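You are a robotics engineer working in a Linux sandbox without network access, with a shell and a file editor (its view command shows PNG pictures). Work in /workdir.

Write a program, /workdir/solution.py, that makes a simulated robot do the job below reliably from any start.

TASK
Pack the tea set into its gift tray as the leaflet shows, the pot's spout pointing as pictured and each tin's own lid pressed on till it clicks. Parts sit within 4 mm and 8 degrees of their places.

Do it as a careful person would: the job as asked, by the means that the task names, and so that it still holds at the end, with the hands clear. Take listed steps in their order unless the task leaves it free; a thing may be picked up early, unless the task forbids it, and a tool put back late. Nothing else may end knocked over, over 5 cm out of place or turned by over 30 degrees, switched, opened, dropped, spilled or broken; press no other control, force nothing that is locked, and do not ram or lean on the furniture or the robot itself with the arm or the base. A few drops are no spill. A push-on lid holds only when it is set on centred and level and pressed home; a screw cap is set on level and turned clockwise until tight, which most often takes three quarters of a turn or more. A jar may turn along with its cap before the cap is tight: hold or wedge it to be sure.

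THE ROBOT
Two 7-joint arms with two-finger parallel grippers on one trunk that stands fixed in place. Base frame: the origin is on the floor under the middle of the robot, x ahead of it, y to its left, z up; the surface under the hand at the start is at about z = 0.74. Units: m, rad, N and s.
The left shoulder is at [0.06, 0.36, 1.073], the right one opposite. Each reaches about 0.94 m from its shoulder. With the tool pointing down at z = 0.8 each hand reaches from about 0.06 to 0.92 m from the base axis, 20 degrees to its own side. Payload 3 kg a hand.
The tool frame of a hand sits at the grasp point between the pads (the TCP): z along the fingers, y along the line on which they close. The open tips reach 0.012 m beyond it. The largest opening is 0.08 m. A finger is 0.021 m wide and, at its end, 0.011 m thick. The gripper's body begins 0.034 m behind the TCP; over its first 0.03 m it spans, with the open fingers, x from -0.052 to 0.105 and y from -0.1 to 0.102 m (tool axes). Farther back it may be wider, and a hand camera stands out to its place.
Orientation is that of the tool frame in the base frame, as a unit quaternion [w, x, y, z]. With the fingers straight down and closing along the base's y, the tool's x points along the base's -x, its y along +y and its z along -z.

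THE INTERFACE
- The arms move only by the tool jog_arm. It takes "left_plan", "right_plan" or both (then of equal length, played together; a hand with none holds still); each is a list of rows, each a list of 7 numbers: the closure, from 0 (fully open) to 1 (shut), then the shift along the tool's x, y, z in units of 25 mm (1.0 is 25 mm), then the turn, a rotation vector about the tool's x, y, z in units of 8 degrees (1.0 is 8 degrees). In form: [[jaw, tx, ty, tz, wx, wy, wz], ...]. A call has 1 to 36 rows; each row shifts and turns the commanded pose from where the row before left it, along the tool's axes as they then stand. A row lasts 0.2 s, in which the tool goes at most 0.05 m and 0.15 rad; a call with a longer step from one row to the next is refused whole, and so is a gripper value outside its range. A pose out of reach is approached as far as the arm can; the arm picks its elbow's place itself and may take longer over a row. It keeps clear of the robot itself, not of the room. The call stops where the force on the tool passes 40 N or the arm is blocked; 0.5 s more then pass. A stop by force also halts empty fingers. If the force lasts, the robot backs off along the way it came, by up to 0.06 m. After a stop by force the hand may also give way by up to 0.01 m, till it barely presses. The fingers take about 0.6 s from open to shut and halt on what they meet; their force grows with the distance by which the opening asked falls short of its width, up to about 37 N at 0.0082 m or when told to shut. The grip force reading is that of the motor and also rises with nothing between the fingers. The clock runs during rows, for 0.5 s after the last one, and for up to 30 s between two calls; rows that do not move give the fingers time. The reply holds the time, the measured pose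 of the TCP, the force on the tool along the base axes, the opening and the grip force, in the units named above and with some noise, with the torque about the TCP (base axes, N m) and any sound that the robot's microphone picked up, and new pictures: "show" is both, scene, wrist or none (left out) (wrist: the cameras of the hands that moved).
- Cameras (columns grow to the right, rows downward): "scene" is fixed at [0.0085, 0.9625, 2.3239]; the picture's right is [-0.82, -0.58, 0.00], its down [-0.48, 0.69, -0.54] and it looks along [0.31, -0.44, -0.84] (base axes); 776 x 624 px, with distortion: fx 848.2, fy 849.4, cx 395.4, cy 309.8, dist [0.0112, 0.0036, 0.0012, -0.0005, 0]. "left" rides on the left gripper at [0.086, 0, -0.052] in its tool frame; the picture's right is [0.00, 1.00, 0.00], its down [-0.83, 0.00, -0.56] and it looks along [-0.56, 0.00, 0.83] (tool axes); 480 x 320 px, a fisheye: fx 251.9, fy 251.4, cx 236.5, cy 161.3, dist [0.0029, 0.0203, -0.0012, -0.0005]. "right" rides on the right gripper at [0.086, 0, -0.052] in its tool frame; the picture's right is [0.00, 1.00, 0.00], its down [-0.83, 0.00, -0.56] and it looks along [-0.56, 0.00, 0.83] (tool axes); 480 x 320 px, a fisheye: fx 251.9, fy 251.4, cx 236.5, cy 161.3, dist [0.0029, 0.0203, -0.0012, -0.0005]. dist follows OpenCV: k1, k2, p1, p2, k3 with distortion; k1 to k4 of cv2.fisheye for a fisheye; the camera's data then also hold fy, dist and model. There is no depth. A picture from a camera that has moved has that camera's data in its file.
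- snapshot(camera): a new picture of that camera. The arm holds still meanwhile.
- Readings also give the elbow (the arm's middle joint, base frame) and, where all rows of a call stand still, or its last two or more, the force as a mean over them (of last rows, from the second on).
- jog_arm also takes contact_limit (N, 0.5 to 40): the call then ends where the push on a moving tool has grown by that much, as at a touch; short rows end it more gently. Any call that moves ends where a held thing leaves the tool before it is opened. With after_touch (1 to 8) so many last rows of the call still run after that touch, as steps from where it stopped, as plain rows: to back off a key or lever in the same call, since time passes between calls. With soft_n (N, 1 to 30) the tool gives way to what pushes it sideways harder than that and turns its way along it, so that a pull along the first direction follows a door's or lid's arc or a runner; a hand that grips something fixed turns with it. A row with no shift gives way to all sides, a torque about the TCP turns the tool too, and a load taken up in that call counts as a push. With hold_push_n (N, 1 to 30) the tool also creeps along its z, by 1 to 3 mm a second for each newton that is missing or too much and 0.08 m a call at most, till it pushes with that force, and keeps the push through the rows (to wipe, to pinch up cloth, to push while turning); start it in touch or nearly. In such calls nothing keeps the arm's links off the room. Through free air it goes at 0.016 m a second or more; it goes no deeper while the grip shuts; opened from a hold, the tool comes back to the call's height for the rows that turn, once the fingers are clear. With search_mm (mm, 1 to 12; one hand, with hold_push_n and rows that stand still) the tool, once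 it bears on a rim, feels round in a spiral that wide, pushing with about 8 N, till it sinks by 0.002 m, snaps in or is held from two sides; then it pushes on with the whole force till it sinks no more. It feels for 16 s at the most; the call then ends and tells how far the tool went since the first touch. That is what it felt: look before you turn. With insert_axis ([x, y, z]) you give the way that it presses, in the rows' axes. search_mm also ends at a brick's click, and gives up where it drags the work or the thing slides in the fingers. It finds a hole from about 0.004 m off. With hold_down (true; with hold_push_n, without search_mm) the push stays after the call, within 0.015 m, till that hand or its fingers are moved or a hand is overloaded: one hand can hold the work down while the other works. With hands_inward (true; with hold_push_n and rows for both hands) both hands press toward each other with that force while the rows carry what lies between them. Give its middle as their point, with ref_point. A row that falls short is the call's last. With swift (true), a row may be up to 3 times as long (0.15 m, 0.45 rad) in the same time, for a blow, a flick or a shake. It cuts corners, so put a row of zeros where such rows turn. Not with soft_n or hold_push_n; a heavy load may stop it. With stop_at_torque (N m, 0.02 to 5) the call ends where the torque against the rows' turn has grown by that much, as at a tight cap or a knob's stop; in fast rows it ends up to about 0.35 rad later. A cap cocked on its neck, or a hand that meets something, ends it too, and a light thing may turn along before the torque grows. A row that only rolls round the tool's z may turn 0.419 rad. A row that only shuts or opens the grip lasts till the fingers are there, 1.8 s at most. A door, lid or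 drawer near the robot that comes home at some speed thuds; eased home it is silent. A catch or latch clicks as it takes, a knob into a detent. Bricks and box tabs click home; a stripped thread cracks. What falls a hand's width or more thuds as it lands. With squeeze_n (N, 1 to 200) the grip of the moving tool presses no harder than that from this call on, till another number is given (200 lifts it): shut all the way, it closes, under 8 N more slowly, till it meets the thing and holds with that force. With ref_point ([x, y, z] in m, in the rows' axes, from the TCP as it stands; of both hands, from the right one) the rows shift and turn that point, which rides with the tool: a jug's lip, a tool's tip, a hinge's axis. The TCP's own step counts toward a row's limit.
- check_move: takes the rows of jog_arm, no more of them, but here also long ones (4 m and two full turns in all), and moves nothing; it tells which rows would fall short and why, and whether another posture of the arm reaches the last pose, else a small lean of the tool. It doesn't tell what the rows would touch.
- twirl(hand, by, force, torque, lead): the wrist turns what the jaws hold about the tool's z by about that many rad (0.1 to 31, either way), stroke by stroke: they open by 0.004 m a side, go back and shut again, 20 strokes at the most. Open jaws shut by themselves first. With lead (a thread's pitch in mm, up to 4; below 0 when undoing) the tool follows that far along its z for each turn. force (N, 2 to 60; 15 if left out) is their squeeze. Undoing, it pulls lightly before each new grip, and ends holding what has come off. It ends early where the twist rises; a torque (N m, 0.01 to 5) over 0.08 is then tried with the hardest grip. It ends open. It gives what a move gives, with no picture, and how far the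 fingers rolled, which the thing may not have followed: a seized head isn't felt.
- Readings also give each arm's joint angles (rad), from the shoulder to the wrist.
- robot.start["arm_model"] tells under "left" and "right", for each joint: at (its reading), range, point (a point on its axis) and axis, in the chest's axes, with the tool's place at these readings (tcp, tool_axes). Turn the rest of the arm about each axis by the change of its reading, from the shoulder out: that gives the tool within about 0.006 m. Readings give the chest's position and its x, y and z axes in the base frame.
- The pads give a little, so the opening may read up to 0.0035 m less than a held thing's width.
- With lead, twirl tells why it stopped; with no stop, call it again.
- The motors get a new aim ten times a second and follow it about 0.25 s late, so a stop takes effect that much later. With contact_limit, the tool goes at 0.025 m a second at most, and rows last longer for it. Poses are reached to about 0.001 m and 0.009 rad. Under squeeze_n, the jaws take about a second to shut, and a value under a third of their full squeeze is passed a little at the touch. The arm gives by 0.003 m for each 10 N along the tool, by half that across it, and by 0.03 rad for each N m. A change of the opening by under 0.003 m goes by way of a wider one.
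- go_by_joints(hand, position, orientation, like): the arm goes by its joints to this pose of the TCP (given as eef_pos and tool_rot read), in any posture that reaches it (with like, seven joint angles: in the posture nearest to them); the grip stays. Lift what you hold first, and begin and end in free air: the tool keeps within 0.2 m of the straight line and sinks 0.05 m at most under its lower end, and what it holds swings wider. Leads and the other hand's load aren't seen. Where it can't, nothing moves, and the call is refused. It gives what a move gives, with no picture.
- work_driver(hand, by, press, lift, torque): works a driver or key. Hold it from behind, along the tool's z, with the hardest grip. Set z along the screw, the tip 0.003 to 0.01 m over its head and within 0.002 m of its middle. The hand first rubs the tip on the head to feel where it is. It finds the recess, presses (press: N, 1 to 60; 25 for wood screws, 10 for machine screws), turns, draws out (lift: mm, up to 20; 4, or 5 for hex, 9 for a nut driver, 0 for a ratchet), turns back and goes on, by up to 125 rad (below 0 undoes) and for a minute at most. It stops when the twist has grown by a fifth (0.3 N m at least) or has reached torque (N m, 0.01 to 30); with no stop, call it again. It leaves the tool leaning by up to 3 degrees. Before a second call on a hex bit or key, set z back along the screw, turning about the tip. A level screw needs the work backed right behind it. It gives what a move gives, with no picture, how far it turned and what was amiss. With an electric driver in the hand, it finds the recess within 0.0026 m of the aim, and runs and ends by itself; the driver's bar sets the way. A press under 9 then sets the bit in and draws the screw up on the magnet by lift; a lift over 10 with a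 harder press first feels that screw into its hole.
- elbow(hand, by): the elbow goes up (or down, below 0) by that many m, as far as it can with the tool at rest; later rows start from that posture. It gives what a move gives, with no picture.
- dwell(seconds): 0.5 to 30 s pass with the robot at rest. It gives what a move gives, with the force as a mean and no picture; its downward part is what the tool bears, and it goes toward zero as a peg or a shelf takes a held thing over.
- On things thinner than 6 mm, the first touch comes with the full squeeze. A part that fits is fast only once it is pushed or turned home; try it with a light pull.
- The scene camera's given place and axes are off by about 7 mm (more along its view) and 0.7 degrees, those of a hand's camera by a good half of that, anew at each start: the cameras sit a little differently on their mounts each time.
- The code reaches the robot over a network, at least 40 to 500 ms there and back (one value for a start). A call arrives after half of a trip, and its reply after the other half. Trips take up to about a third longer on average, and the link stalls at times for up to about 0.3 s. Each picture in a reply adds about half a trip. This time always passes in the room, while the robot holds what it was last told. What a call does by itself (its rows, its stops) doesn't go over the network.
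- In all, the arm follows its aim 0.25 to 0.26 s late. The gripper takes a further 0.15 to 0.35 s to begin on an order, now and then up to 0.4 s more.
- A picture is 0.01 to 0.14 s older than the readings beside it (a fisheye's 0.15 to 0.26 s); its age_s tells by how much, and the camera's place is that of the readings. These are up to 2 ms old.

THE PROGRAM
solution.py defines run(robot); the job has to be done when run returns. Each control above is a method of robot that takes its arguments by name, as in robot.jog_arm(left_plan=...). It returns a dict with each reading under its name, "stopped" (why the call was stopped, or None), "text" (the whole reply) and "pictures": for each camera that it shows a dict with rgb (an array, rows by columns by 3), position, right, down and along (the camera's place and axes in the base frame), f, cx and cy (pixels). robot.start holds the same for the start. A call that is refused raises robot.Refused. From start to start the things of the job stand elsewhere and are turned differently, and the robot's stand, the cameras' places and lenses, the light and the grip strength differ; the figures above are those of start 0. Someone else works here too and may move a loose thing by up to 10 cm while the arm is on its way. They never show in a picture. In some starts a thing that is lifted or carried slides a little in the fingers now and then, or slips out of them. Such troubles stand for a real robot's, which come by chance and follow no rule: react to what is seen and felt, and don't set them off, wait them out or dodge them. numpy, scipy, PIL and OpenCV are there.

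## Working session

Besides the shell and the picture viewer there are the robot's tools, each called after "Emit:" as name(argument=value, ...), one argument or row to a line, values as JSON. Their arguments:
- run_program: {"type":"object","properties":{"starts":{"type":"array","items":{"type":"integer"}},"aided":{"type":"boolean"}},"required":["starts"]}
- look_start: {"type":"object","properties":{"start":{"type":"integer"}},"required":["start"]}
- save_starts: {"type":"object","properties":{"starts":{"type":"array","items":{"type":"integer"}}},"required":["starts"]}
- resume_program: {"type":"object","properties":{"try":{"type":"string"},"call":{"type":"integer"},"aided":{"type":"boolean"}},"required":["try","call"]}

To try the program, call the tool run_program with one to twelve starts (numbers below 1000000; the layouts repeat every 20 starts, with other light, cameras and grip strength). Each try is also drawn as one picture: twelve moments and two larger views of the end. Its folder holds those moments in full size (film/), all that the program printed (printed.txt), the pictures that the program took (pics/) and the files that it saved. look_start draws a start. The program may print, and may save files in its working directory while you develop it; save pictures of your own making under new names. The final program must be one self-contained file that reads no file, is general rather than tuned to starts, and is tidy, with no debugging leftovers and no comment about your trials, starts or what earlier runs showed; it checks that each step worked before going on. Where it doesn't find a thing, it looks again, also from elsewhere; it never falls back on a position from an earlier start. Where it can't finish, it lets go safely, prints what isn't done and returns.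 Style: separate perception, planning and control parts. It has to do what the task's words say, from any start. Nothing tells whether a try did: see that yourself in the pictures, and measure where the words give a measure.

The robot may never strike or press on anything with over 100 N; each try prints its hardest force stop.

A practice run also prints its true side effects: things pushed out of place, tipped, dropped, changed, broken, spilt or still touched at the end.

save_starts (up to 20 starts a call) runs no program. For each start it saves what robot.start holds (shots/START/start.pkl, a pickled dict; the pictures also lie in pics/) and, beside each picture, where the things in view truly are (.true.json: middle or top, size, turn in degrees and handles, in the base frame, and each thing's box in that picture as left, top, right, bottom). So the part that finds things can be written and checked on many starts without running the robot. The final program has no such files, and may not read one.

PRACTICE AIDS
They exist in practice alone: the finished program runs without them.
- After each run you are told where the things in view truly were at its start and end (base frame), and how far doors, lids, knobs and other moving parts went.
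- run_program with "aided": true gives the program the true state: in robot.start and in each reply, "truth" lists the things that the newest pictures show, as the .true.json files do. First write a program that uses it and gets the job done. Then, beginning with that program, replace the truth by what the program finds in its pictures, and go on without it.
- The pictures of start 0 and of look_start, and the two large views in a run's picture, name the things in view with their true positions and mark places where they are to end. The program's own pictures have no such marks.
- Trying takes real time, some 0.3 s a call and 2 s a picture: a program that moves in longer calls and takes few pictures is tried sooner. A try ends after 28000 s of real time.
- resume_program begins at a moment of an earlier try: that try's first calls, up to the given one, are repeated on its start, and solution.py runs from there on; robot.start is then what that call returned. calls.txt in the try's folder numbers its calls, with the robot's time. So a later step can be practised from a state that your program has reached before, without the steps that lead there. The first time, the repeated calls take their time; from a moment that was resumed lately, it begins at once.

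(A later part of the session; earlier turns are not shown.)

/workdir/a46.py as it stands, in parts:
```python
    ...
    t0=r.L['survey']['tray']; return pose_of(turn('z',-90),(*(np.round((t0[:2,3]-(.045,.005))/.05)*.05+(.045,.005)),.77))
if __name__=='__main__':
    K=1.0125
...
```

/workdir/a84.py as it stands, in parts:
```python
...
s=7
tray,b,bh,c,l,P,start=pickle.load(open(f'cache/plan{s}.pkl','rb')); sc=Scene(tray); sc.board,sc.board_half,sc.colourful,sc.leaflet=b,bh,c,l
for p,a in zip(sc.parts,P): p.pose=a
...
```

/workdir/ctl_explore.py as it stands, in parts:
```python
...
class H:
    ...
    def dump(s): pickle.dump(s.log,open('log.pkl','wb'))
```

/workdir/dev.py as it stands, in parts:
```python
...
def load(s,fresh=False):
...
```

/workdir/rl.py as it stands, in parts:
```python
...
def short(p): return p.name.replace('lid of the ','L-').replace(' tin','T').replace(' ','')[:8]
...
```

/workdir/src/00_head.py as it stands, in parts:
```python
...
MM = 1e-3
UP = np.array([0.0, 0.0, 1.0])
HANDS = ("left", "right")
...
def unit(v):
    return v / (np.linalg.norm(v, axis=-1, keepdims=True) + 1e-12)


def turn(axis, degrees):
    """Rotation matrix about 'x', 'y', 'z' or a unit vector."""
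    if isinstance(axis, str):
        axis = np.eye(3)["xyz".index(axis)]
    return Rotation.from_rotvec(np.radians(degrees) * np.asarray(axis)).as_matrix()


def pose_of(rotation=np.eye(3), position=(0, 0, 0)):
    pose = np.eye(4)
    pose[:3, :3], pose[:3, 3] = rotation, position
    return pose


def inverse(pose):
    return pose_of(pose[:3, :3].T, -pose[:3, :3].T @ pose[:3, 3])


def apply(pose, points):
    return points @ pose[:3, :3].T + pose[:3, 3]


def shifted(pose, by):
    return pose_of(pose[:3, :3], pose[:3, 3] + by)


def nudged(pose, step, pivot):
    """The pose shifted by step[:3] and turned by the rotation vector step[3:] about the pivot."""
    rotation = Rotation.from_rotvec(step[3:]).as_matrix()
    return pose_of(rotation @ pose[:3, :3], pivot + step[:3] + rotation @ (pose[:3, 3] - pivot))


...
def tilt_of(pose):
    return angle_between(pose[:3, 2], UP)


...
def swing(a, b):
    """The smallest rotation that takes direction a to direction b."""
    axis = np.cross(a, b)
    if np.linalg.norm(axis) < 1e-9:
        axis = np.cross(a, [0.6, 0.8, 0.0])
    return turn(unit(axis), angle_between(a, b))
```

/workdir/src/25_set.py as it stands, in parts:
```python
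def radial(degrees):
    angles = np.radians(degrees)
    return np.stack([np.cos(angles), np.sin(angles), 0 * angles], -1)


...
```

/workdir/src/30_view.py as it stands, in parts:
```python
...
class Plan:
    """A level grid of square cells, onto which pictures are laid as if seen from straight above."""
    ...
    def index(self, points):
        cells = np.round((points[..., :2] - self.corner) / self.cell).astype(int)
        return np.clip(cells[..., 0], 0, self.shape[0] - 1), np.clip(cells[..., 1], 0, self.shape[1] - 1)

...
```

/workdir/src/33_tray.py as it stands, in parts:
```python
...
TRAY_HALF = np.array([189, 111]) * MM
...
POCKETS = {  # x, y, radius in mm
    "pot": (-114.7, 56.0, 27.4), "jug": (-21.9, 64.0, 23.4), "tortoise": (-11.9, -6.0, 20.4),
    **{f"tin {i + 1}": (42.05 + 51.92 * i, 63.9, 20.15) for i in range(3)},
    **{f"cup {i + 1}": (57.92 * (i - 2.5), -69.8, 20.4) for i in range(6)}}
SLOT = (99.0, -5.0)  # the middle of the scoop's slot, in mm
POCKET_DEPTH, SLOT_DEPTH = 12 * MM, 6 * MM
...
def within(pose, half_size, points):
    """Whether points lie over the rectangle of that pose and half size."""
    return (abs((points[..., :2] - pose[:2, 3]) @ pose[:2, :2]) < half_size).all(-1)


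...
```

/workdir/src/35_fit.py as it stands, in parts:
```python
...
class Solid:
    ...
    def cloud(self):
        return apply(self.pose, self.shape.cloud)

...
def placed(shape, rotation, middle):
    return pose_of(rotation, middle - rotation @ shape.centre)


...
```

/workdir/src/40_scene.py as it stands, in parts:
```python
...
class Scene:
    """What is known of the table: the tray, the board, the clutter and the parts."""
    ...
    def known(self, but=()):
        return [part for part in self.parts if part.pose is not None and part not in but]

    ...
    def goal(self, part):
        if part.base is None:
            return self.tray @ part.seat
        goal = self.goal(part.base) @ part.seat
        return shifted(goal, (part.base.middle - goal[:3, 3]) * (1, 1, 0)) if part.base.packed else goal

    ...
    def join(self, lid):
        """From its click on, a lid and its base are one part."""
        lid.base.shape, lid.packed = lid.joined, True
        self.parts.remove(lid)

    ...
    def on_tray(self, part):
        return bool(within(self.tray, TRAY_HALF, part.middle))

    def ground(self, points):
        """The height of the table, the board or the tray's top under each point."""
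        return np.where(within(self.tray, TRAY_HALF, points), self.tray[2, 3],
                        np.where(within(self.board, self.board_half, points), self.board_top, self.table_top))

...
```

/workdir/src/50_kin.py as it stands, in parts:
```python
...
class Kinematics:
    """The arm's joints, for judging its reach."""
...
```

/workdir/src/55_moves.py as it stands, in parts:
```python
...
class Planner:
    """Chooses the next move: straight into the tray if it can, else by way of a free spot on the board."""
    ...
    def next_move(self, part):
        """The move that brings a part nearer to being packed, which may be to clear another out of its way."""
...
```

```bash
cd /workdir && cat src/70_arm.py; grep -h -A8 "SETBACK Slipped" runs/01[2-6]_*/dev.txt | grep examine | cut -c1-140
```

```text
# ======================================================================================
# Control: the arms
# ======================================================================================

class Setback(Exception):
    """A step that did not go as planned; the job goes on from a fresh look."""


class Slipped(Setback):
    pass


class Bumped(Setback):
    pass


class OutOfReach(Setback):
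    pass


class TrayMoved(Setback):
    pass


class Arm:
    """Moves one hand along poses and keeps its latest readings."""

    SHIFT_UNIT, TURN_UNIT, MOST_ROWS = 0.025, np.radians(8), 36
    FAST, LADEN, CAREFUL, GUARDED, SLOW, CREEP = 0.045, 0.03, 0.012, 0.005, 0.003, 0.0012  # metres per row

    def __init__(self, robot, hand):
        self.robot, self.hand = robot, hand
        self.readings = dict(robot.start)
        self.heard = ""
        self.knocks = 0  # moves that the robot broke off because the arm ran into something
        self.jaw = 0.0
        self.bias = np.eye(4)  # from the tool's pose as read to its pose as the latest picture has it
        self.body = Kinematics(robot.start, hand)
        self.camera = Camera(inverse(self.pose) @ given_pose(robot.start["pictures"][hand]))

    def reading(self, name):
        return self.readings[f"{self.hand}_{name}"]

    def _call(self, control, **arguments):
        try:
            reply = control(**arguments)
        except self.robot.Refused as refusal:
            raise OutOfReach(str(refusal)) from refusal
        self.readings.update(reply)
        self.heard += str(reply.get("heard", ""))
        return reply

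    @property
    def pose_as_read(self):
        w, x, y, z = self.reading("tool_rot")
        return pose_of(Rotation.from_quat([x, y, z, w]).as_matrix(), self.reading("eef_pos"))

    @property
    def pose(self):
        return self.pose_as_read @ self.bias

    @property
    def width(self):
        return self.reading("grip_width")

    def heard_click(self):
        return "snap" in self.heard or "click" in self.heard

    def _rows(self, path, stride, start=None, swivel=0.13):
        rows, here = [], self.pose if start is None else start
        for goal in path:
            rotation, shift = here[:3, :3], goal[:3, 3] - here[:3, 3]
            spin = Rotation.from_matrix(rotation.T @ goal[:3, :3]).as_rotvec()
            count = int(np.ceil(max(np.linalg.norm(shift) / stride, np.linalg.norm(spin) / swivel) - 1e-6))
            for _ in range(count):
                rows.append([self.jaw, *rotation.T @ shift / count / self.SHIFT_UNIT, *spin / count / self.TURN_UNIT])
                rotation = rotation @ Rotation.from_rotvec(spin / count).as_matrix()
            here = goal
        return [[float(value) for value in row] for row in rows]

    def _still(self, count):
        return [[float(self.jaw), 0.0, 0.0, 0.0, 0.0, 0.0, 0.0]] * count

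    def _play(self, rows, **options):
        """Runs the rows. Returns whether they ended at a touch, and raises a Setback on any other stop."""
        for first in range(0, len(rows), self.MOST_ROWS):
            plan = {f"{self.hand}_plan": rows[first:first + self.MOST_ROWS]}
            reason = self._call(self.robot.jog_arm, **plan, **options)["stopped"]
            if reason is None:
                continue
            if "as much as was asked" in reason:
                return True
            if "left the tool" in reason:
                raise Slipped("the part has left the fingers")
            self.knocks += 1
            raise Bumped(reason.split(";")[0])
        return False

    def can_follow(self, path):
        rows = self._rows(path, stride=1.0, swivel=1.0) + self._still(1)
        try:
            text = self.robot.check_move(**{f"{self.hand}_plan": rows})["text"]
        except self.robot.Refused:
            return False
        return "fall short" not in text

    def follow(self, *legs, settle=2):
        """Moves along legs, each a list of poses with its stride, pausing between them so as to cut no corner."""
        rows, here = [], self.pose
        for path, stride in legs:
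            leg, here = self._rows(path, stride, here), path[-1]
            rows += self._still(1 if rows and leg else 0) + leg
        self._play(rows + self._still(settle))
        miss = inverse(here) @ self.pose
        if np.linalg.norm(miss[:3, 3]) > 0.012 or Rotation.from_matrix(miss[:3, :3]).magnitude() > 0.08:
            raise OutOfReach(f"the {self.hand} hand fell short of its aim")

    def settle(self, rows=1):
        self._play(self._still(rows))

    def adjust(self, goal, tolerance=0.8 * MM):
        """Brings the hand to a pose close by, taking up the play of its joints."""
        for _ in range(3):
            miss = inverse(goal) @ self.pose
            if np.linalg.norm(miss[:3, 3]) < tolerance and Rotation.from_matrix(miss[:3, :3]).magnitude() < 0.015:
                return
            self.follow(([goal], self.CAREFUL), settle=1)

    def feel(self, goal, stride=CREEP, force=3.0):
        """Moves slowly towards a pose; tells whether it touched something on the way."""
        return self._play(self._rows([goal], stride), contact_limit=force)

    def open_to(self, width, wait=False):
        self.jaw = float(np.clip(1 - width / OPENING, 0, 1))
        if wait:
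            self._play(self._still(3))

    def grip(self, force):
        self.jaw = 1.0
        self._play(self._still(3), squeeze_n=force)

    def push(self, force):
        """Presses along the fingers with that force."""
        self._play(self._still(10), hold_push_n=force)

    def rise(self, by, stride=CAREFUL):
        self.follow(([shifted(self.pose, by * UP)], stride))

    def elbow_sway(self):
        """How far the elbow stands beside the upright plane through the shoulder and the wrist."""
        wrist = apply(self.pose, np.array([0, 0, -0.21])) - self.body.shoulder
        return abs(unit(np.cross(UP, wrist)) @ (self.reading("elbow") - self.body.shoulder))

    def raise_elbow(self):
        self._call(self.robot.elbow, hand=self.hand, by=0.3)

    def twisted(self):
        """Whether the upper arm has turned over, as it may when it passes through the upright."""
        return abs(self.reading("joint angles")[2]) > 1.3

    def untwist(self):
        """Goes by the joints to the resting pose, in the plain posture."""
        rest = self.body.rest
        x, y, z, w = Rotation.from_matrix(rest[:3, :3]).as_quat().tolist()
        self._call(self.robot.go_by_joints, hand=self.hand, position=rest[:3, 3].tolist(), orientation=[w, x, y, z],
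                   like=self.body.plain_posture(rest[None])[0].tolist())

    def look(self):
        reply = self._call(self.robot.snapshot, camera=self.hand)
        view = View(reply["pictures"][self.hand], self.camera, self.width)
        self.bias = inverse(self.pose_as_read) @ view.tool
        return view


def poses_of(legs):
    return [pose for path, _ in legs for pose in path]


class Rig:
    """Both arms: one works over the table while the other waits at the side."""

    def __init__(self, robot):
        self.arms = {hand: Arm(robot, hand) for hand in HANDS}
        self.out = set(HANDS)
        self.arm = self.arms["left"]
        self.scene = None

    def use(self, hand):
        for other in self.out - {hand}:
            self.park(other)
        self.arm, self.out = self.arms[hand], {hand}
        return self.arm

    def park(self, hand, move=None):
        """Takes a hand to its resting pose at the side, and the arm to its plain posture."""
        arm = self.arm = self.arms[hand]
        try:
            arm.follow(*self.route(arm.body.rest, move), settle=0)
        except OutOfReach:
            if arm.pose[2, 3] < arm.body.rest[2, 3] - 0.08:
                raise
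            arm.untwist()
        if arm.twisted():
            arm.untwist()

    def terrain(self, but=()):
        return Terrain(self.scene, self.scene.known(but))

    def route(self, goal, move=None, start=None):
        """The legs of a free way to a pose, for the empty hand or for one that carries out a move."""
        arm = self.arm
        start = arm.pose if start is None else start
        if self.scene is None:
            return [(arm.body.glide(start, goal), arm.FAST)]
        load = apply(move.held, move.part.shape.cloud[:300]) if move else None
        up, across, down = self.terrain([move.part] if move else []).route(arm.body, start, goal, arm.width, load)
        return [(up, arm.CAREFUL), (across, arm.LADEN if move else arm.FAST), (down, arm.CAREFUL)]

    def way_to(self, goal, move=None, onward=()):
        """A route that the arm is known to be able to follow, and to follow on from through some further poses."""
        arm = self.arm
        if arm.elbow_sway() > 0.1:
            arm.raise_elbow()
        for last_try in (not arm.twisted(), True):
            legs = self.route(goal, move)
            if arm.can_follow([*poses_of(legs), *onward]):
                return legs
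            if last_try:
                raise OutOfReach(f"the {arm.hand} hand has no way to {goal[:3, 3].round(2)}")
            self.park(arm.hand, move)

    def approach(self, goal, move=None, onward=()):
        """Travels to a pose close above things, feeling its way on the last stretch down."""
        self.arm.follow(*self.way_to(goal, move, onward)[:-1], settle=0)
        if self.arm.pose[2, 3] > goal[2, 3] + 3 * MM and self.arm.feel(goal, self.arm.GUARDED, force=5):
            raise Bumped("the hand met something on its way down")
        self.arm.settle()

    def look_at(self, point, distance, heading, pitch):
        """A view of a point, with the hand as much higher or as much more aslant as it needs; None if out of reach."""
        arm, mount = self.arm, self.arm.camera.mount
        rotation = attitude(heading, pitch)
        pose = pose_of(rotation, point - rotation @ (mount[:3, 3] + distance * mount[:3, 2]))
        sideways = radial(arm.body.bearing(point) + 90)
        poses = np.array([nudged(pose, np.r_[0, 0, 0, np.radians(lean) * sideways], point)
                          for lean in (0, 10, -10, 20, -20, 30, -30, 40)])
        if self.scene:
            poses[:, 2, 3] += np.maximum(self.terrain().rise(poses, OPENING), 0)
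        if arm.jaw < 1:
            arm.open_to(OPENING)
        for pose in poses[arm.body.solve(poses) > 0.08][:2]:
            with suppress(OutOfReach):
                arm.follow(*self.way_to(pose))
                return arm.look()
        return None
 760    examine L-pot v38 [ 0.53 -0.04] 0.53 tilt 124 err(3.6,0.6,-1.7) tilt 124/117
 796    examine L-pot v40 [0.63 0.16] 0.41 tilt 165 err(83.8,214.4,11.7) tilt 165/117
4029    examine redT v283 [ 0.75 -0.39] 0.19 tilt 135 err(186.4,-581.9,-18.0) tilt 135/0 yaw -90
4042    examine redT v285 [ 0.73 -0.32] 0.19 tilt 133 err(171.1,-533.5,-21.6) tilt 133/0 yaw -5
4057    examine redT v287 [0.77 0.09] 0.00  
2283    examine cup2(whi v141 [0.46 0.6 ] 0.00  
2298    examine cup2(whi v143 [0.27 0.57] 0.81 tilt 67 err(0.1,-0.5,2.0) tilt 67/65
 641    examine blackT v70 [ 0.55 -0.27] 0.48 tilt 90 err(0.3,0.5,0.1) tilt 90/90 yaw -0
 662    examine blackT v74 [ 0.37 -0.26] 0.00  
 673    examine blackT v76 [ 0.36 -0.18] 0.00  
 642    examine redT v58 [ 0.55 -0.04] 0.67 tilt 56 err(0.8,0.3,-0.7) tilt 56/56 yaw 1
 961    examine greenT v90 [ 0.65 -0.18] 0.76 tilt 90 err(-0.6,0.8,-0.4) tilt 90/90 yaw 1
 500    examine jug v44 [0.69 0.15] 0.75 tilt 80 err(-0.5,-0.8,0.2) tilt 80/80 yaw -0
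1088    examine tortoise v102 [0.33 0.37] 0.67 tilt 0 err(0.1,1.7,1.6) tilt 0/0 yaw 1
1150    examine tortoise v109 [0.32 0.37] 0.67 tilt 0 err(-0.2,1.0,1.1) tilt 0/0 yaw -0
1202    examine tortoise v116 [0.32 0.37] 0.67 tilt 0 err(0.2,0.7,1.1) tilt 0/0 yaw 1
1256    examine tortoise v123 [0.35 0.33] 0.72 tilt 0 err(0.8,0.5,1.0) tilt 0/0 yaw -0
 337    examine pot v35 [0.48 0.01] 0.74 tilt 104 err(-0.7,-0.8,0.9) tilt 104/104 yaw -1
1296    examine jug v109 [0.62 0.6 ] 0.62 tilt 0 err(-0.1,-0.0,1.4) tilt 0/0 yaw 5
```

```bash
cd /workdir && ls cache/plan*.pkl | wc -l && cat > t13.py <<'E'
"""planner test: parts dropped in any resting pose. t13.py NAMES N [seed]"""
from rl import *
import sys,time
def settle(shape,R):
    com=shape.cloud.mean(0); P=shape.points[ConvexHull(shape.points).vertices]; d=R[2].copy()
    h=lambda D:((com-P)@D.T).max(0)
    for step in (5,3,1.5,.5):
        for _ in range(200):
            a=unit(np.cross(d,[.3,.5,.81])); b=np.cross(d,a); an=np.radians(np.arange(0,360,15))[:,None]
            D=unit(d+np.radians(step)*(np.cos(an)*a+np.sin(an)*b)); k=h(D).argmin()
            if h(D)[k]>=h(d[None])[0]-1e-7: break
            d=D[k]
    if d[2]>.995: d=UP
    return swing(R@d,UP)@R
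def lay(sc,shape,R,xy):
    p=placed(shape,R,np.r_[xy,0]); c=apply(p,shape.points); return shifted(p,UP*(sc.ground(c)-c[:,2]).max())
def load_scene(s):
    tray,b,bh,c,l,P,start=pickle.load(open(f'cache/plan{s}.pkl','rb')); sc=Scene(tray); sc.board,sc.board_half,sc.colourful,sc.leaflet=b,bh,c,l
    for p,a in zip(sc.parts,P): p.pose=a
    return sc,Planner(sc,{h:Kinematics(start,h) for h in HANDS})
def case(name,seed):
    rng=np.random.default_rng(seed); sc,pl=load_scene(rng.integers(20))
    p=[p for p in sc.parts if name==short(p)[:len(name)]]; p=p[rng.integers(len(p))]
    for q in sc.parts[:sc.parts.index(p)]: q.pose=sc.goal(q); q.packed=True
    for q in list(sc.parts):
        if q.packed and q.clicks: sc.join(q)
    while True:
        R=settle(p.shape,Rotation.random(random_state=rng).as_matrix())
        if R[2,2]<.99: break
    where=['free','wall','top'][seed%3]
    for _ in range(3000):
        xy=apply(sc.board,np.r_[rng.uniform(-1,1,2)*(sc.board_half-.04),0])[:2]
        pose=lay(sc,p.shape,R,xy); c=apply(pose,p.shape.cloud); on=within(sc.tray,TRAY_HALF,c); near=within(sc.tray,TRAY_HALF+.003,c).any()
        if where=='top' and not on.all() or where=='free' and near or where=='wall' and (on.any() or not near): continue
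        if np.linalg.norm(xy-sc.tray[:2,3])>.3 or xy[0]<.3: continue
        if min(np.linalg.norm(c[:200,None]-q.cloud[None,:200],axis=-1).min() for q in sc.known([p]))<.004: continue
        break
    p.pose=pose
    return sc,pl,p,where
def play(sc,pl,p,most=7):
    out=[]
    for k in range(most):
        m=pl.next_move(p)
        if m is None: return False,out+['NONE']
        a,b=m.part.pose@inverse(m.held),m.target@inverse(m.held); la,lb=[np.sign(x[2,0])*(180-tilt_of(x)) for x in(a,b)]
        ra,rb=[np.degrees(np.arcsin(x[2,1])) for x in (a,b)]
        out.append(('' if m.part is p else short(m.part))+'(%.0f/%.0f>%.0f/%.0f)'%(la,ra,lb,rb)+('' if m.final else 't%.0f'%tilt_of(m.target))); pl.hand=m.hand
        if m.final: return True,out
        m.part.pose=lay(sc,m.part.shape,settle(m.part.shape,m.target[:3,:3]),apply(m.target,m.part.shape.centre)[:2]); out[-1]+='>%.0f'%tilt_of(m.part.pose)
    return False,out+['LOOP']
if __name__=='__main__':
    s0=int(sys.argv[3]) if len(sys.argv)>3 else 0
    for name in sys.argv[1].split(','):
        good=0
        for seed in range(s0,s0+int(sys.argv[2])):
            sc,pl,p,where=case(name,seed); t=tilt_of(p.pose); t0=time.time(); ok,out=play(sc,pl,p); good+=ok
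            if not ok or len(out)>3 or os.environ.get('V'): print('  ',name,seed,where,'t%.0f'%t,'OK' if ok else 'FAIL','%.0fs'%(time.time()-t0),' '.join(out),flush=True)
        print(name,good,'of',sys.argv[2],flush=True)
E
(timeout 560 python t13.py pot,L-pot,jug,redT 12 > o1.txt 2>&1 &) ; timeout 560 python t13.py L-red,scoop,torto,cup 12 > o2.txt 2>&1; sleep 15; cat o1.txt o2.txt
```

```text
20
   pot 0 free t74 FAIL 3s scoop(0/0>0/0)t0>0 L-blackT(-0/0>0/0)t0>0 NONE
   pot 1 wall t60 FAIL 3s redT(0/0>0/0)t0>0 NONE
   pot 2 top t137 FAIL 2s tortoise(0/0>0/0)t0>0 NONE
   pot 3 free t180 FAIL 7s (-20/0>55/-3)t105>94 tortoise(0/0>0/0)t0>0 cup6(gre(0/0>0/0)t0>0 NONE
   pot 4 wall t74 FAIL 7s cup4(blu(0/0>0/0)t0>0 cup3(blu(0/0>0/0)t0>0 cup3(blu(-0/0>0/0)t0>0 cup3(blu(-0/0>0/0)t0>0 cup3(blu(-0/0>0/0)t0>0 cup3(blu(-0/0>0/0)t0>0 cup3(blu(-0/0>0/0)t0>0 LOOP
   pot 5 top t94 FAIL 4s redT(0/0>0/0)t0>0 tortoise(0/0>0/0)t0>0 NONE
   pot 6 free t180 FAIL 9s L-blackT(0/0>0/0)t0>0 (-15/0>60/-8)t105>94 L-blackT(-0/0>0/0)t0>0 L-greenT(0/0>0/0)t0>0 cup6(gre(0/0>0/0)t0>0 L-greenT(-0/0>0/0)t0>0 L-greenT(-0/0>0/0)t0>0 LOOP
   pot 7 wall t60 FAIL 2s NONE
   pot 8 top t74 FAIL 1s NONE
   pot 9 free t94 FAIL 11s jug(0/0>0/0)t0>0 cup6(gre(0/0>0/0)t0>0 cup4(blu(0/0>0/0)t0>0 cup4(blu(0/-0>0/0)t0>0 cup4(blu(0/-0>0/0)t0>0 cup4(blu(0/-0>0/0)t0>0 cup4(blu(0/-0>0/0)t0>0 LOOP
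   pot 10 wall t180 FAIL 17s scoop(30/0>30/0)t0>0 jug(0/0>0/0)t0>0 jug(0/-0>0/0)t0>0 jug(0/-0>0/0)t0>0 jug(0/-0>0/0)t0>0 jug(0/-0>0/0)t0>0 jug(0/-0>0/0)t0>0 LOOP
   pot 11 top t180 FAIL 7s (-30/-0>60/-2)t90>74 tortoise(0/0>0/0)t0>0 NONE
pot 0 of 12
   L-pot 4 wall t134 FAIL 6s cup4(blu(0/0>0/0)t0>0 cup2(whi(0/0>0/0)t0>0 NONE
   L-pot 7 wall t134 FAIL 6s greenT(0/0>0/0)t0>0 blackT(0/0>0/0)t0>0 NONE
   L-pot 10 wall t134 FAIL 18s scoop(0/0>0/0)t0>0 L-blackT(0/-0>0/0)t0>0 jug(0/0>0/0)t0>0 jug(0/-0>0/0)t0>0 jug(0/-0>0/0)t0>0 jug(0/-0>0/0)t0>0 jug(0/-0>0/0)t0>0 LOOP
L-pot 9 of 12
   jug 4 wall t94 OK 4s scoop(0/0>0/0)t0>0 (10/-10>10/-10)t94>94 (44/-0>-38/-0)t12>0 (0/0>0/0)
   jug 11 top t180 OK 6s scoop(0/0>0/0)t0>0 (55/-0>-35/0)t90>94 (59/-0>-35/0)t0>0 (0/-0>0/0)
jug 12 of 12
redT 12 of 12
   L-red 1 wall t89 OK 6s cup6(gre(0/0>0/0)t0>0 (26/0>26/0)t89>89 (-26/10>41/4)t24>0 (-0/0>0/0)
   L-red 2 top t180 OK 6s (-15/0>60/-0)t105>180 (-30/-0>60/-4)t90>89 (49/-0>-28/0)t12>0 (-0/0>0/0)
   L-red 4 wall t89 FAIL 4s cup4(blu(0/0>0/0)t0>0 cup2(whi(0/0>0/0)t0>0 NONE
   L-red 6 free t180 OK 7s (-20/0>55/-1)t105>180 (-30/-0>60/1)t90>89 (54/0>-23/0)t12>0 (-0/0>0/0)
   L-red 7 wall t89 FAIL 1s NONE
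   L-red 9 free t180 OK 7s (-20/-0>55/-0)t105>180 (50/-0>-40/-4)t90>89 (49/-0>-28/0)t12>0 (-0/-0>0/0)
   L-red 10 wall t180 OK 10s (-20/-0>55/2)t105>180 (-30/-0>60/-3)t90>89 (54/-0>-23/-0)t12>0 (-0/0>0/0)
   L-red 11 top t180 OK 9s (-15/0>60/1)t105>180 (-35/-0>55/1)t90>89 (49/-0>-28/-0)t12>0 (-0/-0>0/0)
L-red 10 of 12
   scoop 0 free t54 FAIL 1s NONE
   scoop 1 wall t22 FAIL 2s NONE
   scoop 2 top t180 FAIL 12s (-0/-0>-0/-0)t180>180 (-0/-0>-0/-0)t180>180 (-0/-0>-0/-0)t180>180 (-0/-0>-0/-0)t180>180 (-0/-0>-0/-0)t180>180 (-0/-0>-0/-0)t180>180 (-0/-0>-0/-0)t180>180 LOOP
   scoop 3 free t180 FAIL 12s (5/0>5/0)t180>180 (-0/0>-0/0)t180>180 (-0/0>-0/0)t180>180 (-0/0>-0/0)t180>180 (-0/0>-0/0)t180>180 (-0/0>-0/0)t180>180 (-0/0>-0/0)t180>180 LOOP
   scoop 4 wall t34 FAIL 0s NONE
   scoop 5 top t28 FAIL 0s NONE
   scoop 6 free t180 FAIL 13s (-0/0>-0/0)t180>180 (-0/0>-0/0)t180>180 (-0/0>-0/0)t180>180 (-0/0>-0/0)t180>180 (-0/0>-0/0)t180>180 (-0/0>-0/0)t180>180 (-0/0>-0/0)t180>180 LOOP
   scoop 7 wall t31 FAIL 0s NONE
   scoop 8 top t30 FAIL 0s NONE
   scoop 9 free t180 FAIL 9s cup5(whi(0/0>0/0)t0>0 (0/-0>0/-0)t180>180 (-0/0>-0/0)t180>180 (-0/0>-0/0)t180>180 (-0/0>-0/0)t180>180 (-0/0>-0/0)t180>180 (-0/0>-0/0)t180>180 LOOP
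   scoop 10 wall t180 FAIL 13s (0/0>0/0)t180>180 (0/0>0/0)t180>180 (0/0>0/0)t180>180 (0/0>0/0)t180>180 (0/0>0/0)t180>180 (-0/-0>-0/-0)t180>180 (-0/-0>-0/-0)t180>180 LOOP
   scoop 11 top t180 FAIL 11s (0/-0>0/-0)t180>180 (0/-0>0/-0)t180>180 (0/-0>0/-0)t180>180 (-0/0>-0/0)t180>180 (-0/0>-0/0)t180>180 (0/-0>0/-0)t180>180 (0/-0>0/-0)t180>180 LOOP
scoop 0 of 12
   torto 0 free t121 FAIL 10s (-11/-0>50/0)t60>121 (21/0>-40/0)t60>121 (51/-0>-10/-0)t60>121 (-1/-0>60/0)t60>121 (-1/-0>60/-0)t60>121 (-11/-0>50/-0)t60>121 (-11/-0>50/-0)t60>121 LOOP
   torto 1 wall t121 FAIL 11s (-14/9>51/9)t60>121 (-26/-0>35/-0)t60>121 (-26/0>35/0)t60>121 (-26/0>35/0)t60>121 (-26/-0>35/0)t60>121 (-26/-0>35/-0)t60>121 (-26/-0>35/-0)t60>121 LOOP
   torto 2 top t121 FAIL 11s (-16/-0>45/-0)t60>121 (-16/0>45/-0)t60>121 (36/-0>-25/-0)t60>121 (-11/-0>50/-0)t60>121 (-19/-9>46/-9)t60>121 (-19/-9>46/-9)t60>121 (-19/-9>46/-9)t60>121 LOOP
   torto 3 free t121 FAIL 12s (-1/0>60/-0)t60>121 (-11/-0>50/-0)t60>121 (-19/-9>46/-9)t60>121 (-19/-9>46/-9)t60>121 (-19/-9>46/-9)t60>121 (-19/-9>46/-9)t60>121 (-19/-9>46/-9)t60>121 LOOP
   torto 4 wall t121 FAIL 13s (4/-0>4/-0)t121>121 (41/0>-20/0)t60>121 (-11/-0>50/-0)t60>121 (-6/0>55/0)t60>121 (-11/-0>50/-0)t60>121 (21/-0>-40/-0)t60>121 (51/0>-10/0)t60>121 LOOP
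   torto 5 top t121 FAIL 19s (-6/-0>55/-0)t60>121 (-11/0>50/0)t60>121 (-11/0>50/0)t60>121 (-11/0>50/0)t60>121 (-11/0>50/0)t60>121 (-11/0>50/0)t60>121 (-11/0>50/0)t60>121 LOOP
   torto 6 free t121 FAIL 17s (41/-0>-20/-0)t60>121 (-11/-0>50/-0)t60>121 (-11/-0>50/-0)t60>121 (-11/0>50/0)t60>121 (51/-0>-10/-0)t60>121 (-6/0>55/0)t60>121 (-1/-0>60/-0)t60>121 LOOP
   torto 7 wall t121 OK 6s (4/0>4/0)t121>121 (-1/0>60/0)t60>121 (-36/0>61/0)t24>0 (-10/0>-10/0)
   torto 10 wall t121 FAIL 2s NONE
   torto 11 top t121 FAIL 13s (51/0>-10/-0)t60>121 (-6/-0>55/-0)t60>121 (-11/0>50/0)t60>121 (-11/-0>50/-0)t60>121 (-11/-0>50/-0)t60>121 (-11/0>50/0)t60>121 (-11/0>50/0)t60>121 LOOP
torto 3 of 12
   cup 3 free t180 FAIL 6s NONE
   cup 7 wall t62 FAIL 3s NONE
   cup 11 top t180 FAIL 5s NONE
cup 9 of 12
```

```bash
cd /workdir && sed -n 1,60p src/33_tray.py; grep -n "PALM_BOXES" -A12 src/30_view.py | head -60; grep -n "def finger_boxes" -A10 src/*.py; grep -n "class Plan:" -A22 src/*.py | cut -d- -f3-
```

```text
# ======================================================================================
# Perception: the tray, which also serves to calibrate the cameras
# ======================================================================================

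# The tray's frame lies in the middle of its top, x to the right and y to the back of the leaflet's top view.
TRAY_HALF = np.array([189, 111]) * MM
FELT_HALF = np.array([182.2, 104.3]) * MM
TRAY_TOP = 0.771
TRAY_THICKNESS = 19 * MM
BOARD_THICKNESS = 12 * MM
POCKETS = {  # x, y, radius in mm
    "pot": (-114.7, 56.0, 27.4), "jug": (-21.9, 64.0, 23.4), "tortoise": (-11.9, -6.0, 20.4),
    **{f"tin {i + 1}": (42.05 + 51.92 * i, 63.9, 20.15) for i in range(3)},
    **{f"cup {i + 1}": (57.92 * (i - 2.5), -69.8, 20.4) for i in range(6)}}
SLOT = (99.0, -5.0)  # the middle of the scoop's slot, in mm
POCKET_DEPTH, SLOT_DEPTH = 12 * MM, 6 * MM


def tray_lines(feet):
    """The felt's border and the rims of the pockets with no foot in them, all in the tray's frame.

    Returns points, their outward directions, and whether each lies on the border.
    """
    lines = []
    for side in radial(np.arange(0, 360, 90)):
        along = np.cross(UP, side)
        reach, length = abs(side[:2]) @ FELT_HALF, abs(along[:2]) @ FELT_HALF
        stops = np.arange(4 * MM - length, length - 4 * MM, 7 * MM)[:, None]
        lines.append((reach * side + 1.3 * MM * UP + stops * along, np.tile(side, (len(stops), 1))))
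    on_border = sum(len(points) for points, _ in lines)
    ring = radial(np.arange(0, 360, 11.25))
    for x, y, radius in POCKETS.values():
        if all(np.linalg.norm(foot - (x * MM, y * MM, -POCKET_DEPTH)) > 8 * MM for foot in feet):
            lines.append((MM * (radius * ring + (x, y, 0)), ring))
    points, outward = map(np.concatenate, zip(*lines))
    return points, outward, np.arange(len(points)) < on_border


def tray_edges(view, tray, reach, parts=()):
    """Where the view shows the tray's lines: points, directions, pixels per metre, offsets in pixels and weights."""
    points, outward, border = tray_lines([apply(inverse(tray), part.pose[:3, 3]) for part in parts])
    points, outward = apply(tray, points), outward @ tray[:3, :3].T
    sight = unit(view.eye - points)
    directions = unit(np.cross(np.cross(UP, outward), sight))
    pixels, normals, scale = view.across(points, directions)
    seen = view.sees(pixels) & (sight[:, 2] > 0.35) & ~hidden(points, view.eye, parts)
    brightening, steps = profiles(view.smooth[..., 0], pixels[seen], normals[seen], reach)
    reddening, _ = profiles(view.wine, pixels[seen], normals[seen], reach)
    change = np.where(border[seen, None], -reddening / 0.12, brightening / (0.05 * view.camera.grey[0]))
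    offsets, strength = edge_offsets(change, steps, reach)
    return points[seen], directions[seen], scale[seen], offsets, 1.0 * (strength > 1)


def hidden(points, eye, solids):
    """Whether any of the solids stands between each point and the eye."""
    return np.any([np.zeros(len(points), bool), *(solid.hides(points, eye) for solid in solids)], axis=0)


def within(pose, half_size, points):
7:PALM_BOXES = MM * np.array([  # lowest and highest corner in the tool frame
8-    [(-35, -102, -46), (35, 102, -34)],
9-    [(-53, -102, -120), (53, 102, -46)],
10-    [(-53, -53, -260), (53, 53, -120)],
11-    [(68, -20, -85), (96, 20, -44)],
12-    [(96, -20, -95), (115, 20, -56)]])
13-FINGER_BOXES = MM * np.array([  # the same, with y counted from the face of the pad
14-    [(-10.5, 0, -7), (10.5, 11.5, 12)],
15-    [(-10.5, 3, -20), (10.5, 20, -7)],
16-    [(-10.5, 5, -34), (10.5, 27, -20)]])
17-
18-
19-def finger_boxes(width):
src/30_view.py:19:def finger_boxes(width):
src/30_view.py-20-    boxes = FINGER_BOXES + [0, width / 2, 0]
src/30_view.py-21-    return np.concatenate([boxes, np.sort(boxes * [1, -1, 1], axis=1)])
src/30_view.py-22-
src/30_view.py-23-
src/30_view.py-24-def corners_of(boxes):
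src/30_view.py-25-    picks = np.array(list(itertools.product((0, 1), repeat=3)))
src/30_view.py-26-    return boxes[:, picks, np.arange(3)]
src/30_view.py-27-
src/30_view.py-28-
src/30_view.py-29-def given_pose(picture):
src/30_view.py:124:class Plan:
    """A level grid of square cells, onto which pictures are laid as if seen from straight above."""

    def __init__(self, centre, half_size, cell):
        self.cell = cell
        self.corner = np.asarray(centre[:2]) - half_size
        xs, ys = (self.corner[i] + np.arange(0, 2 * half_size[i], cell) for i in (0, 1))
        self.xy = np.stack(np.meshgrid(xs, ys, indexing="ij"), -1)
        self.shape = self.xy.shape[:2]

    def index(self, points):
        cells = np.round((points[..., :2] - self.corner) / self.cell).astype(int)
        return np.clip(cells[..., 0], 0, self.shape[0] - 1), np.clip(cells[..., 1], 0, self.shape[1] - 1)

    def lay(self, view, height):
        """Each cell's pixel in the view, and a weight that favours steep, close and unhidden sight."""
        points = np.dstack([self.xy, np.full(self.shape, height)]).astype(np.float32)
        pixels = view.project(points).astype(np.float32)
        steepness = (view.eye[2] - height) ** 2 / ((view.eye - points) ** 2).sum(-1)
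        return pixels, (cv2.remap(view.clear, pixels, None, cv2.INTER_NEAREST) * steepness ** 2).astype(np.float32)

    def mosaic(self, views, images, height):
        """The weighted mean of one image per view, and the summed weight."""
```

```bash
cd /workdir && cat > t14.py <<'E'
"""planner test: parts dropped over edges, pockets and other parts. t14.py NAMES N [seed]"""
from t13 import *
import t13
def field_of(sc,but):
    pl=Plan(sc.tray[:3,3],np.array([.45,.6]),MM); h=sc.ground(pl.xy).astype(np.float32); loc=apply(inverse(sc.tray),np.dstack([pl.xy,np.full(pl.shape,sc.tray[2,3])]))
    for x,y,r in POCKETS.values(): h[np.hypot(loc[...,0]-x*MM,loc[...,1]-y*MM)<r*MM]-=POCKET_DEPTH
    h[(abs(loc[...,0]-SLOT[0]*MM)<.057)&(abs(loc[...,1]-SLOT[1]*MM)<.0135)]-=SLOT_DEPTH
    top=np.zeros_like(h)
    for q in sc.known([but]):
        c=apply(q.pose,q.shape.points); np.maximum.at(top,pl.index(c),c[:,2])
    return pl,np.maximum(h,cv2.morphologyEx(top,cv2.MORPH_CLOSE,np.ones((4,4))))
def com_of(p):
    c=p.shape.cloud.mean(0)
    return UP*.0118 if p.name=='tortoise' else c
def roll_down(p,pose,F,rng):
    pl,h=F; P=p.shape.points[::2]; com=com_of(p)
    def rest(pose):
        c=apply(pose,P); g=h[pl.index(c)]-c[:,2]; return shifted(pose,UP*g.max()),c[g>g.max()-.0004]+UP*g.max()
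    pose,touch=rest(pose); fails=0
    for _ in range(900):
        piv=touch[rng.integers(len(touch))]; d=apply(pose,com)-piv
        ax=unit(unit(np.cross(UP,d))+rng.normal(size=3)*rng.choice([.1,.6,2])); q,t=rest(nudged(pose,np.r_[rng.normal(size=2)*.0001,0,ax*np.radians(rng.choice([1,3,6]))],piv))
        if apply(q,com)[2]<apply(pose,com)[2]-1e-5: pose,touch,fails=q,t,0
        else:
            fails+=1
            if fails>60: break
    return pose
def case(name,seed):
    rng=np.random.default_rng(seed+1000*len(name)); sc,pl=load_scene(rng.integers(20))
    p=[p for p in sc.parts if name==short(p)[:len(name)]]; p=p[rng.integers(len(p))]
    for q in sc.parts[:sc.parts.index(p)]: q.pose=sc.goal(q); q.packed=True
    for q in list(sc.parts):
        if q.packed and q.clicks: sc.join(q)
    f=f'cache/drop_{name}_{seed}.pkl'
    if not os.path.exists(f):
        F=field_of(sc,p); a,b=p.middle,sc.goal(p)[:3,3]
        for _ in range(40):
            t=rng.uniform(0,1); xy=(a*t+b*(1-t))[:2]+rng.normal(size=2)*.006
            R=turn(radial(rng.uniform(0,360)),abs(rng.normal())*(8 if seed%2 else 35))@turn('z',rng.uniform(0,360))
            pose=roll_down(p,placed(p.shape,R,np.r_[xy,.8]),F,rng)
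            if tilt_of(pose)>8 and apply(pose,p.shape.cloud)[:,2].min()<sc.tray[2,3]+.004: break
        pickle.dump(pose,open(f,'wb'))
    p.pose=pickle.load(open(f,'rb'))
    return sc,pl,p,'z%.0f'%((p.cloud[:,2].min()-sc.board_top)/MM)+('T' if sc.on_tray(p) else '')
def play(sc,pl,p,most=7):
    out=[]; rng=np.random.default_rng(0)
    for k in range(most):
        m=pl.next_move(p)
        if m is None: return False,out+['NONE']
        a,b=m.part.pose@inverse(m.held),m.target@inverse(m.held); la,lb=[np.sign(x[2,0])*(180-tilt_of(x)) for x in(a,b)]
        ra,rb=[np.degrees(np.arcsin(x[2,1])) for x in (a,b)]; ob=np.degrees(np.arcsin(abs(m.held[1,2])))
        out.append(('' if m.part is p else short(m.part))+'(%.0f/%.0f>%.0f/%.0f)'%(la,ra,lb,rb)+('ob%.0f'%ob if 1<ob<89 else '')+('' if m.final else 't%.0f'%tilt_of(m.target))); pl.hand=m.hand
        if m.final: return True,out
        q=m.part; q.packed=False; q.pose=m.target
        if tilt_of(q.pose)>1:
            q.pose=roll_down(q,q.pose,field_of(sc,q),rng)
            if tilt_of(q.pose)<4: q.pose=pose_of(swing(q.pose[:3,2],UP)@q.pose[:3,:3],np.r_[q.pose[:2,3],sc.board_top])
            out[-1]+='>%.0f'%tilt_of(q.pose)
    return False,out+['LOOP']
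if __name__=='__main__':
    s0=int(sys.argv[3]) if len(sys.argv)>3 else 0
    for name in sys.argv[1].split(','):
        good=0; T=[]
        for seed in range(s0,s0+int(sys.argv[2])):
            sc,pl,p,where=(t13.case if os.environ.get('ANY') else case)(name,seed); t=tilt_of(p.pose); T.append(round(t)); t0=time.time(); ok,out=play(sc,pl,p); good+=ok
            if not ok or len(out)>3 or os.environ.get('V'): print('  ',name,seed,where,'t%.0f'%t,'OK' if ok else 'FAIL','%.0fs'%(time.time()-t0),' '.join(out)[:150],flush=True)
        print(name,good,'of',sys.argv[2],sorted(T),flush=True)
E
(timeout 570 python t14.py pot,L-pot,jug,redT,blackT 16 > o1.txt 2>&1 &) ; timeout 570 python t14.py L-gre,scoop,torto,cup 16 > o2.txt 2>&1; sleep 5; cat o1.txt o2.txt
```

```text
   pot 1 z0 t60 FAIL 17s redT(0/0>0/0)t0 jug(0/0>0/0)t0 redT(0/0>0/0)t0 redT(0/0>0/0)t0 redT(0/0>0/0)t0 redT(0/0>0/0)t0 redT(0/0>0/0)t0 LOOP
   pot 2 z0 t50 FAIL 1s NONE
   pot 4 z0 t60 FAIL 16s redT(0/0>0/0)t0 jug(0/0>0/0)t0 redT(0/0>0/0)t0 redT(0/0>0/0)t0 redT(0/0>0/0)t0 redT(0/0>0/0)t0 redT(0/0>0/0)t0 LOOP
   pot 5 z-0 t60 FAIL 12s blackT(0/0>0/0)t0 blackT(0/0>0/0)t0 blackT(0/0>0/0)t0 blackT(0/0>0/0)t0 blackT(0/0>0/0)t0 blackT(0/0>0/0)t0 blackT(0/0>0/0)t0 LOOP
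   pot 6 z15T t40 FAIL 1s tortoise(0/0>0/0)t0 NONE
   pot 7 z-0 t60 FAIL 12s L-redT(10/0>10/0)t0 tortoise(0/0>0/0)t0 L-greenT(0/0>0/0)t0 tortoise(0/0>0/0)t0 tortoise(0/0>0/0)t0 tortoise(0/0>0/0)t0 tortoise(0/0>0/0)t0 LOOP
   pot 8 z-0 t94 FAIL 12s jug(0/0>0/0)t0 L-redT(0/0>0/0)t0 L-pot(0/0>0/0)t0 redT(0/0>0/0)t0 jug(0/0>0/0)t0 jug(0/0>0/0)t0 jug(0/0>0/0)t0 LOOP
   pot 9 z-0 t60 FAIL 10s L-blackT(10/0>10/-0)t0 L-blackT(0/0>0/0)t0 L-blackT(0/0>0/0)t0 L-blackT(0/0>0/0)t0 L-blackT(0/0>0/0)t0 L-blackT(0/0>0/0)t0 L-blackT(0/0>0/0)t0 LOOP
   pot 11 z-0 t67 FAIL 1s NONE
   pot 14 z7T t73 FAIL 1s NONE
pot 6 of 16 [12, 14, 30, 31, 32, 40, 49, 50, 60, 60, 60, 60, 60, 67, 73, 94]
   L-pot 10 z19T t134 FAIL 3s scoop(0/0>0/0)t0 NONE
   L-pot 15 z19T t134 FAIL 4s scoop(0/0>0/0)t0 NONE
L-pot 14 of 16 [11, 12, 14, 19, 24, 25, 37, 45, 45, 53, 65, 80, 82, 134, 134, 134]
   L-gre 0 z20T t78 FAIL 2s NONE
   L-gre 7 z19T t89 FAIL 1s NONE
   L-gre 15 z21T t76 FAIL 1s NONE
L-gre 13 of 16 [21, 22, 38, 38, 41, 41, 74, 76, 78, 79, 89, 89, 89, 89, 89, 89]
   scoop 0 z0 t38 FAIL 0s NONE
   scoop 2 z-0 t21 FAIL 0s NONE
   scoop 3 z19T t12 FAIL 0s NONE
   scoop 4 z14T t34 FAIL 0s NONE
   scoop 5 z11T t43 FAIL 0s NONE
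   scoop 6 z-0T t55 FAIL 1s NONE
   scoop 7 z19T t39 FAIL 0s NONE
   scoop 8 z13T t41 FAIL 0s NONE
   scoop 10 z13T t26 FAIL 0s NONE
   scoop 12 z-0 t37 FAIL 0s NONE
scoop 6 of 16 [10, 12, 12, 21, 21, 26, 27, 31, 34, 37, 38, 39, 41, 42, 43, 55]
   torto 8 z19T t121 FAIL 1s NONE
torto 15 of 16 [19, 29, 34, 34, 40, 80, 90, 90, 90, 90, 90, 90, 90, 92, 121, 165]
   cup 9 z-12 t157 FAIL 2s NONE
   cup 14 z19T t180 FAIL 4s NONE
cup 14 of 16 [16, 17, 62, 62, 62, 62, 62, 63, 70, 72, 81, 85, 86, 89, 157, 180]
```

```bash
cd /workdir && (timeout 500 python t7.py 0 1 2 3 4 5 6 7 8 9 > t7a_old.txt 2>&1 &) ; timeout 500 python t7.py 10 11 12 13 14 15 16 17 18 19 > t7b_old.txt 2>&1; sleep 10; cat t7a_old.txt t7b_old.txt | cut -c1-330
```

```text
0 13s ~redT:r(-16>58)[g3/7]t86>12 ~scoop:lt0>0 L-redT:l[g7/3] L-greenT:r[g7/3] L-blackT:r[g7/4]
1 10s blackT:r(-20>0) L-redT:r[g7/4] L-greenT:r(-17>0)[g5/4] L-blackT:r[g7/4] cup4(blu:l(-23>35)
2 10s ~scoop:lt0>0 ~blackT:r(-24>53)t89>12 L-redT:l[g7/4] L-greenT:l[g7/4] L-blackT:l[g7/4] tortoise:l(10>10) cup1(gre:l(20>20) cup2(whi:l(20>20) cup3(blu:l(10>10)
3 8s pot:r(54>0) blackT:r(10>10) L-redT:r[g7/3] L-greenT:r[g7/4] L-blackT:r[g5/4] cup1(gre:l(10>10) cup2(whi:l(20>20) cup5(whi:l(30>30)
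4 10s ~scoop:lt0>0 L-redT:r[g7/3] L-greenT:r[g7/4] L-blackT:r(-19>0)[g7/4] scoop:r[g7/4]
5 10s L-redT:l[g7/4] L-greenT:l(10>10)[g7/4] L-blackT:l[g7/4] scoop:l[g7/4]
6 11s ~scoop:lt0>0 L-redT:l(24>-5)[g5/4] L-greenT:l[g7/3] L-blackT:r[g5/4] cup5(whi:l(10>10)
7 9s ~scoop:lt0>0 L-redT:r[g7/4] L-greenT:l[g7/3] L-blackT:r(10>10)[g7/4] ~tortoise:l(20>20)t0>0 cup2(whi:l(20>20) cup5(whi:l(10>10)
8 10s ~scoop:r(30>30)t0>0 L-redT:r[g7/4] L-greenT:r[g7/4] L-blackT:r[g7/4]
9 11s pot:r(10>10) ~scoop:l(10>10)t0>0 ~greenT:r(43>-38)t93>12 blackT:r(30>30) L-redT:r(10>10)[g7/4] L-greenT:r[g7/4] L-blackT:l[g7/4] cup1(gre:l(10>10) cup2(whi:l(20>20) cup5(whi:l(-10>-10)
10 15s ~scoop:lt0>0 redT:r(-9>10) ~blackT:r(44>-33)t89>12 L-redT:r(21>-10)[g7/4] L-greenT:r[g7/3] L-blackT:r(-14>25)[g5/4]
11 10s pot:r(10>10) ~scoop:lt0>0 L-redT:r(20>-5)[g5/4] L-greenT:r(-16>0)[g7/4] L-blackT:l[g5/3] ~tortoise:l(-26>46)[g3/7]t129>60 tortoise:r(50>-10) cup1(gre:l(20>20) cup2(whi:l(-10>-10) cup4(blu:l(20>20)
12 7s pot:r(10>10) ~scoop:rt0>0 blackT:r(-33>55) L-redT:l[g7/4] L-greenT:l[g7/4] L-blackT:l[g7/4] cup1(gre:l(-10>-10) cup5(whi:l(30>30)
13 8s ~scoop:lt0>0 greenT:r(55>-40)[g5/3] L-redT:r[g7/4] L-greenT:l[g7/4] L-blackT:l[g7/3]
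14 10s L-pot:r(31>0) ~scoop:lt0>0 blackT:r(10>10) L-redT:r[g7/4] L-greenT:r(7>20)[g7/4] L-blackT:r(-29>0)[g7/4] cup5(whi:l(-35>30)
15 14s ~greenT:r(52>-35)t87>0 L-redT:l[g7/3] L-greenT:r[g7/4] L-blackT:r[g7/4]
16 10s pot:r(-22>5) ~scoop:r(-10>-10)t0>0 redT:r(10>10) ~greenT:r(-31>60)t91>0 blackT:l(-10>-10) L-redT:l[g7/3] L-greenT:r(20>20)[g7/4] L-blackT:r(31>10)[g5/4] scoop:r[g7/4] cup1(gre:l(10>10) cup3(blu:l(30>30)
17 11s L-pot:l(7>-5) ~scoop:lt0>0 ~redT:r(34>-43)t89>12 L-redT:l[g7/3] L-greenT:l[g7/4] L-blackT:l[g7/3] scoop:l[g7/4]
18 11s ~scoop:lt0>0 L-redT:r(-10>-10)[g7/3] L-greenT:l(10>10)[g7/4] L-blackT:r(-24>10)[g5/4] ~tortoise:r(15>40)[g4/7]t25>0 cup1(gre:l(20>20) cup2(whi:l(-20>-20) cup3(blu:l(10>10) cup5(whi:l(-10>-10)
19 12s ~redT:r(-14>56)t90>24 ~greenT:r(25>-41)t90>24 L-redT:r[g7/4] L-greenT:r[g7/4] L-blackT:r[g7/4] ~scoop:l(-20>-20)t0>0
```

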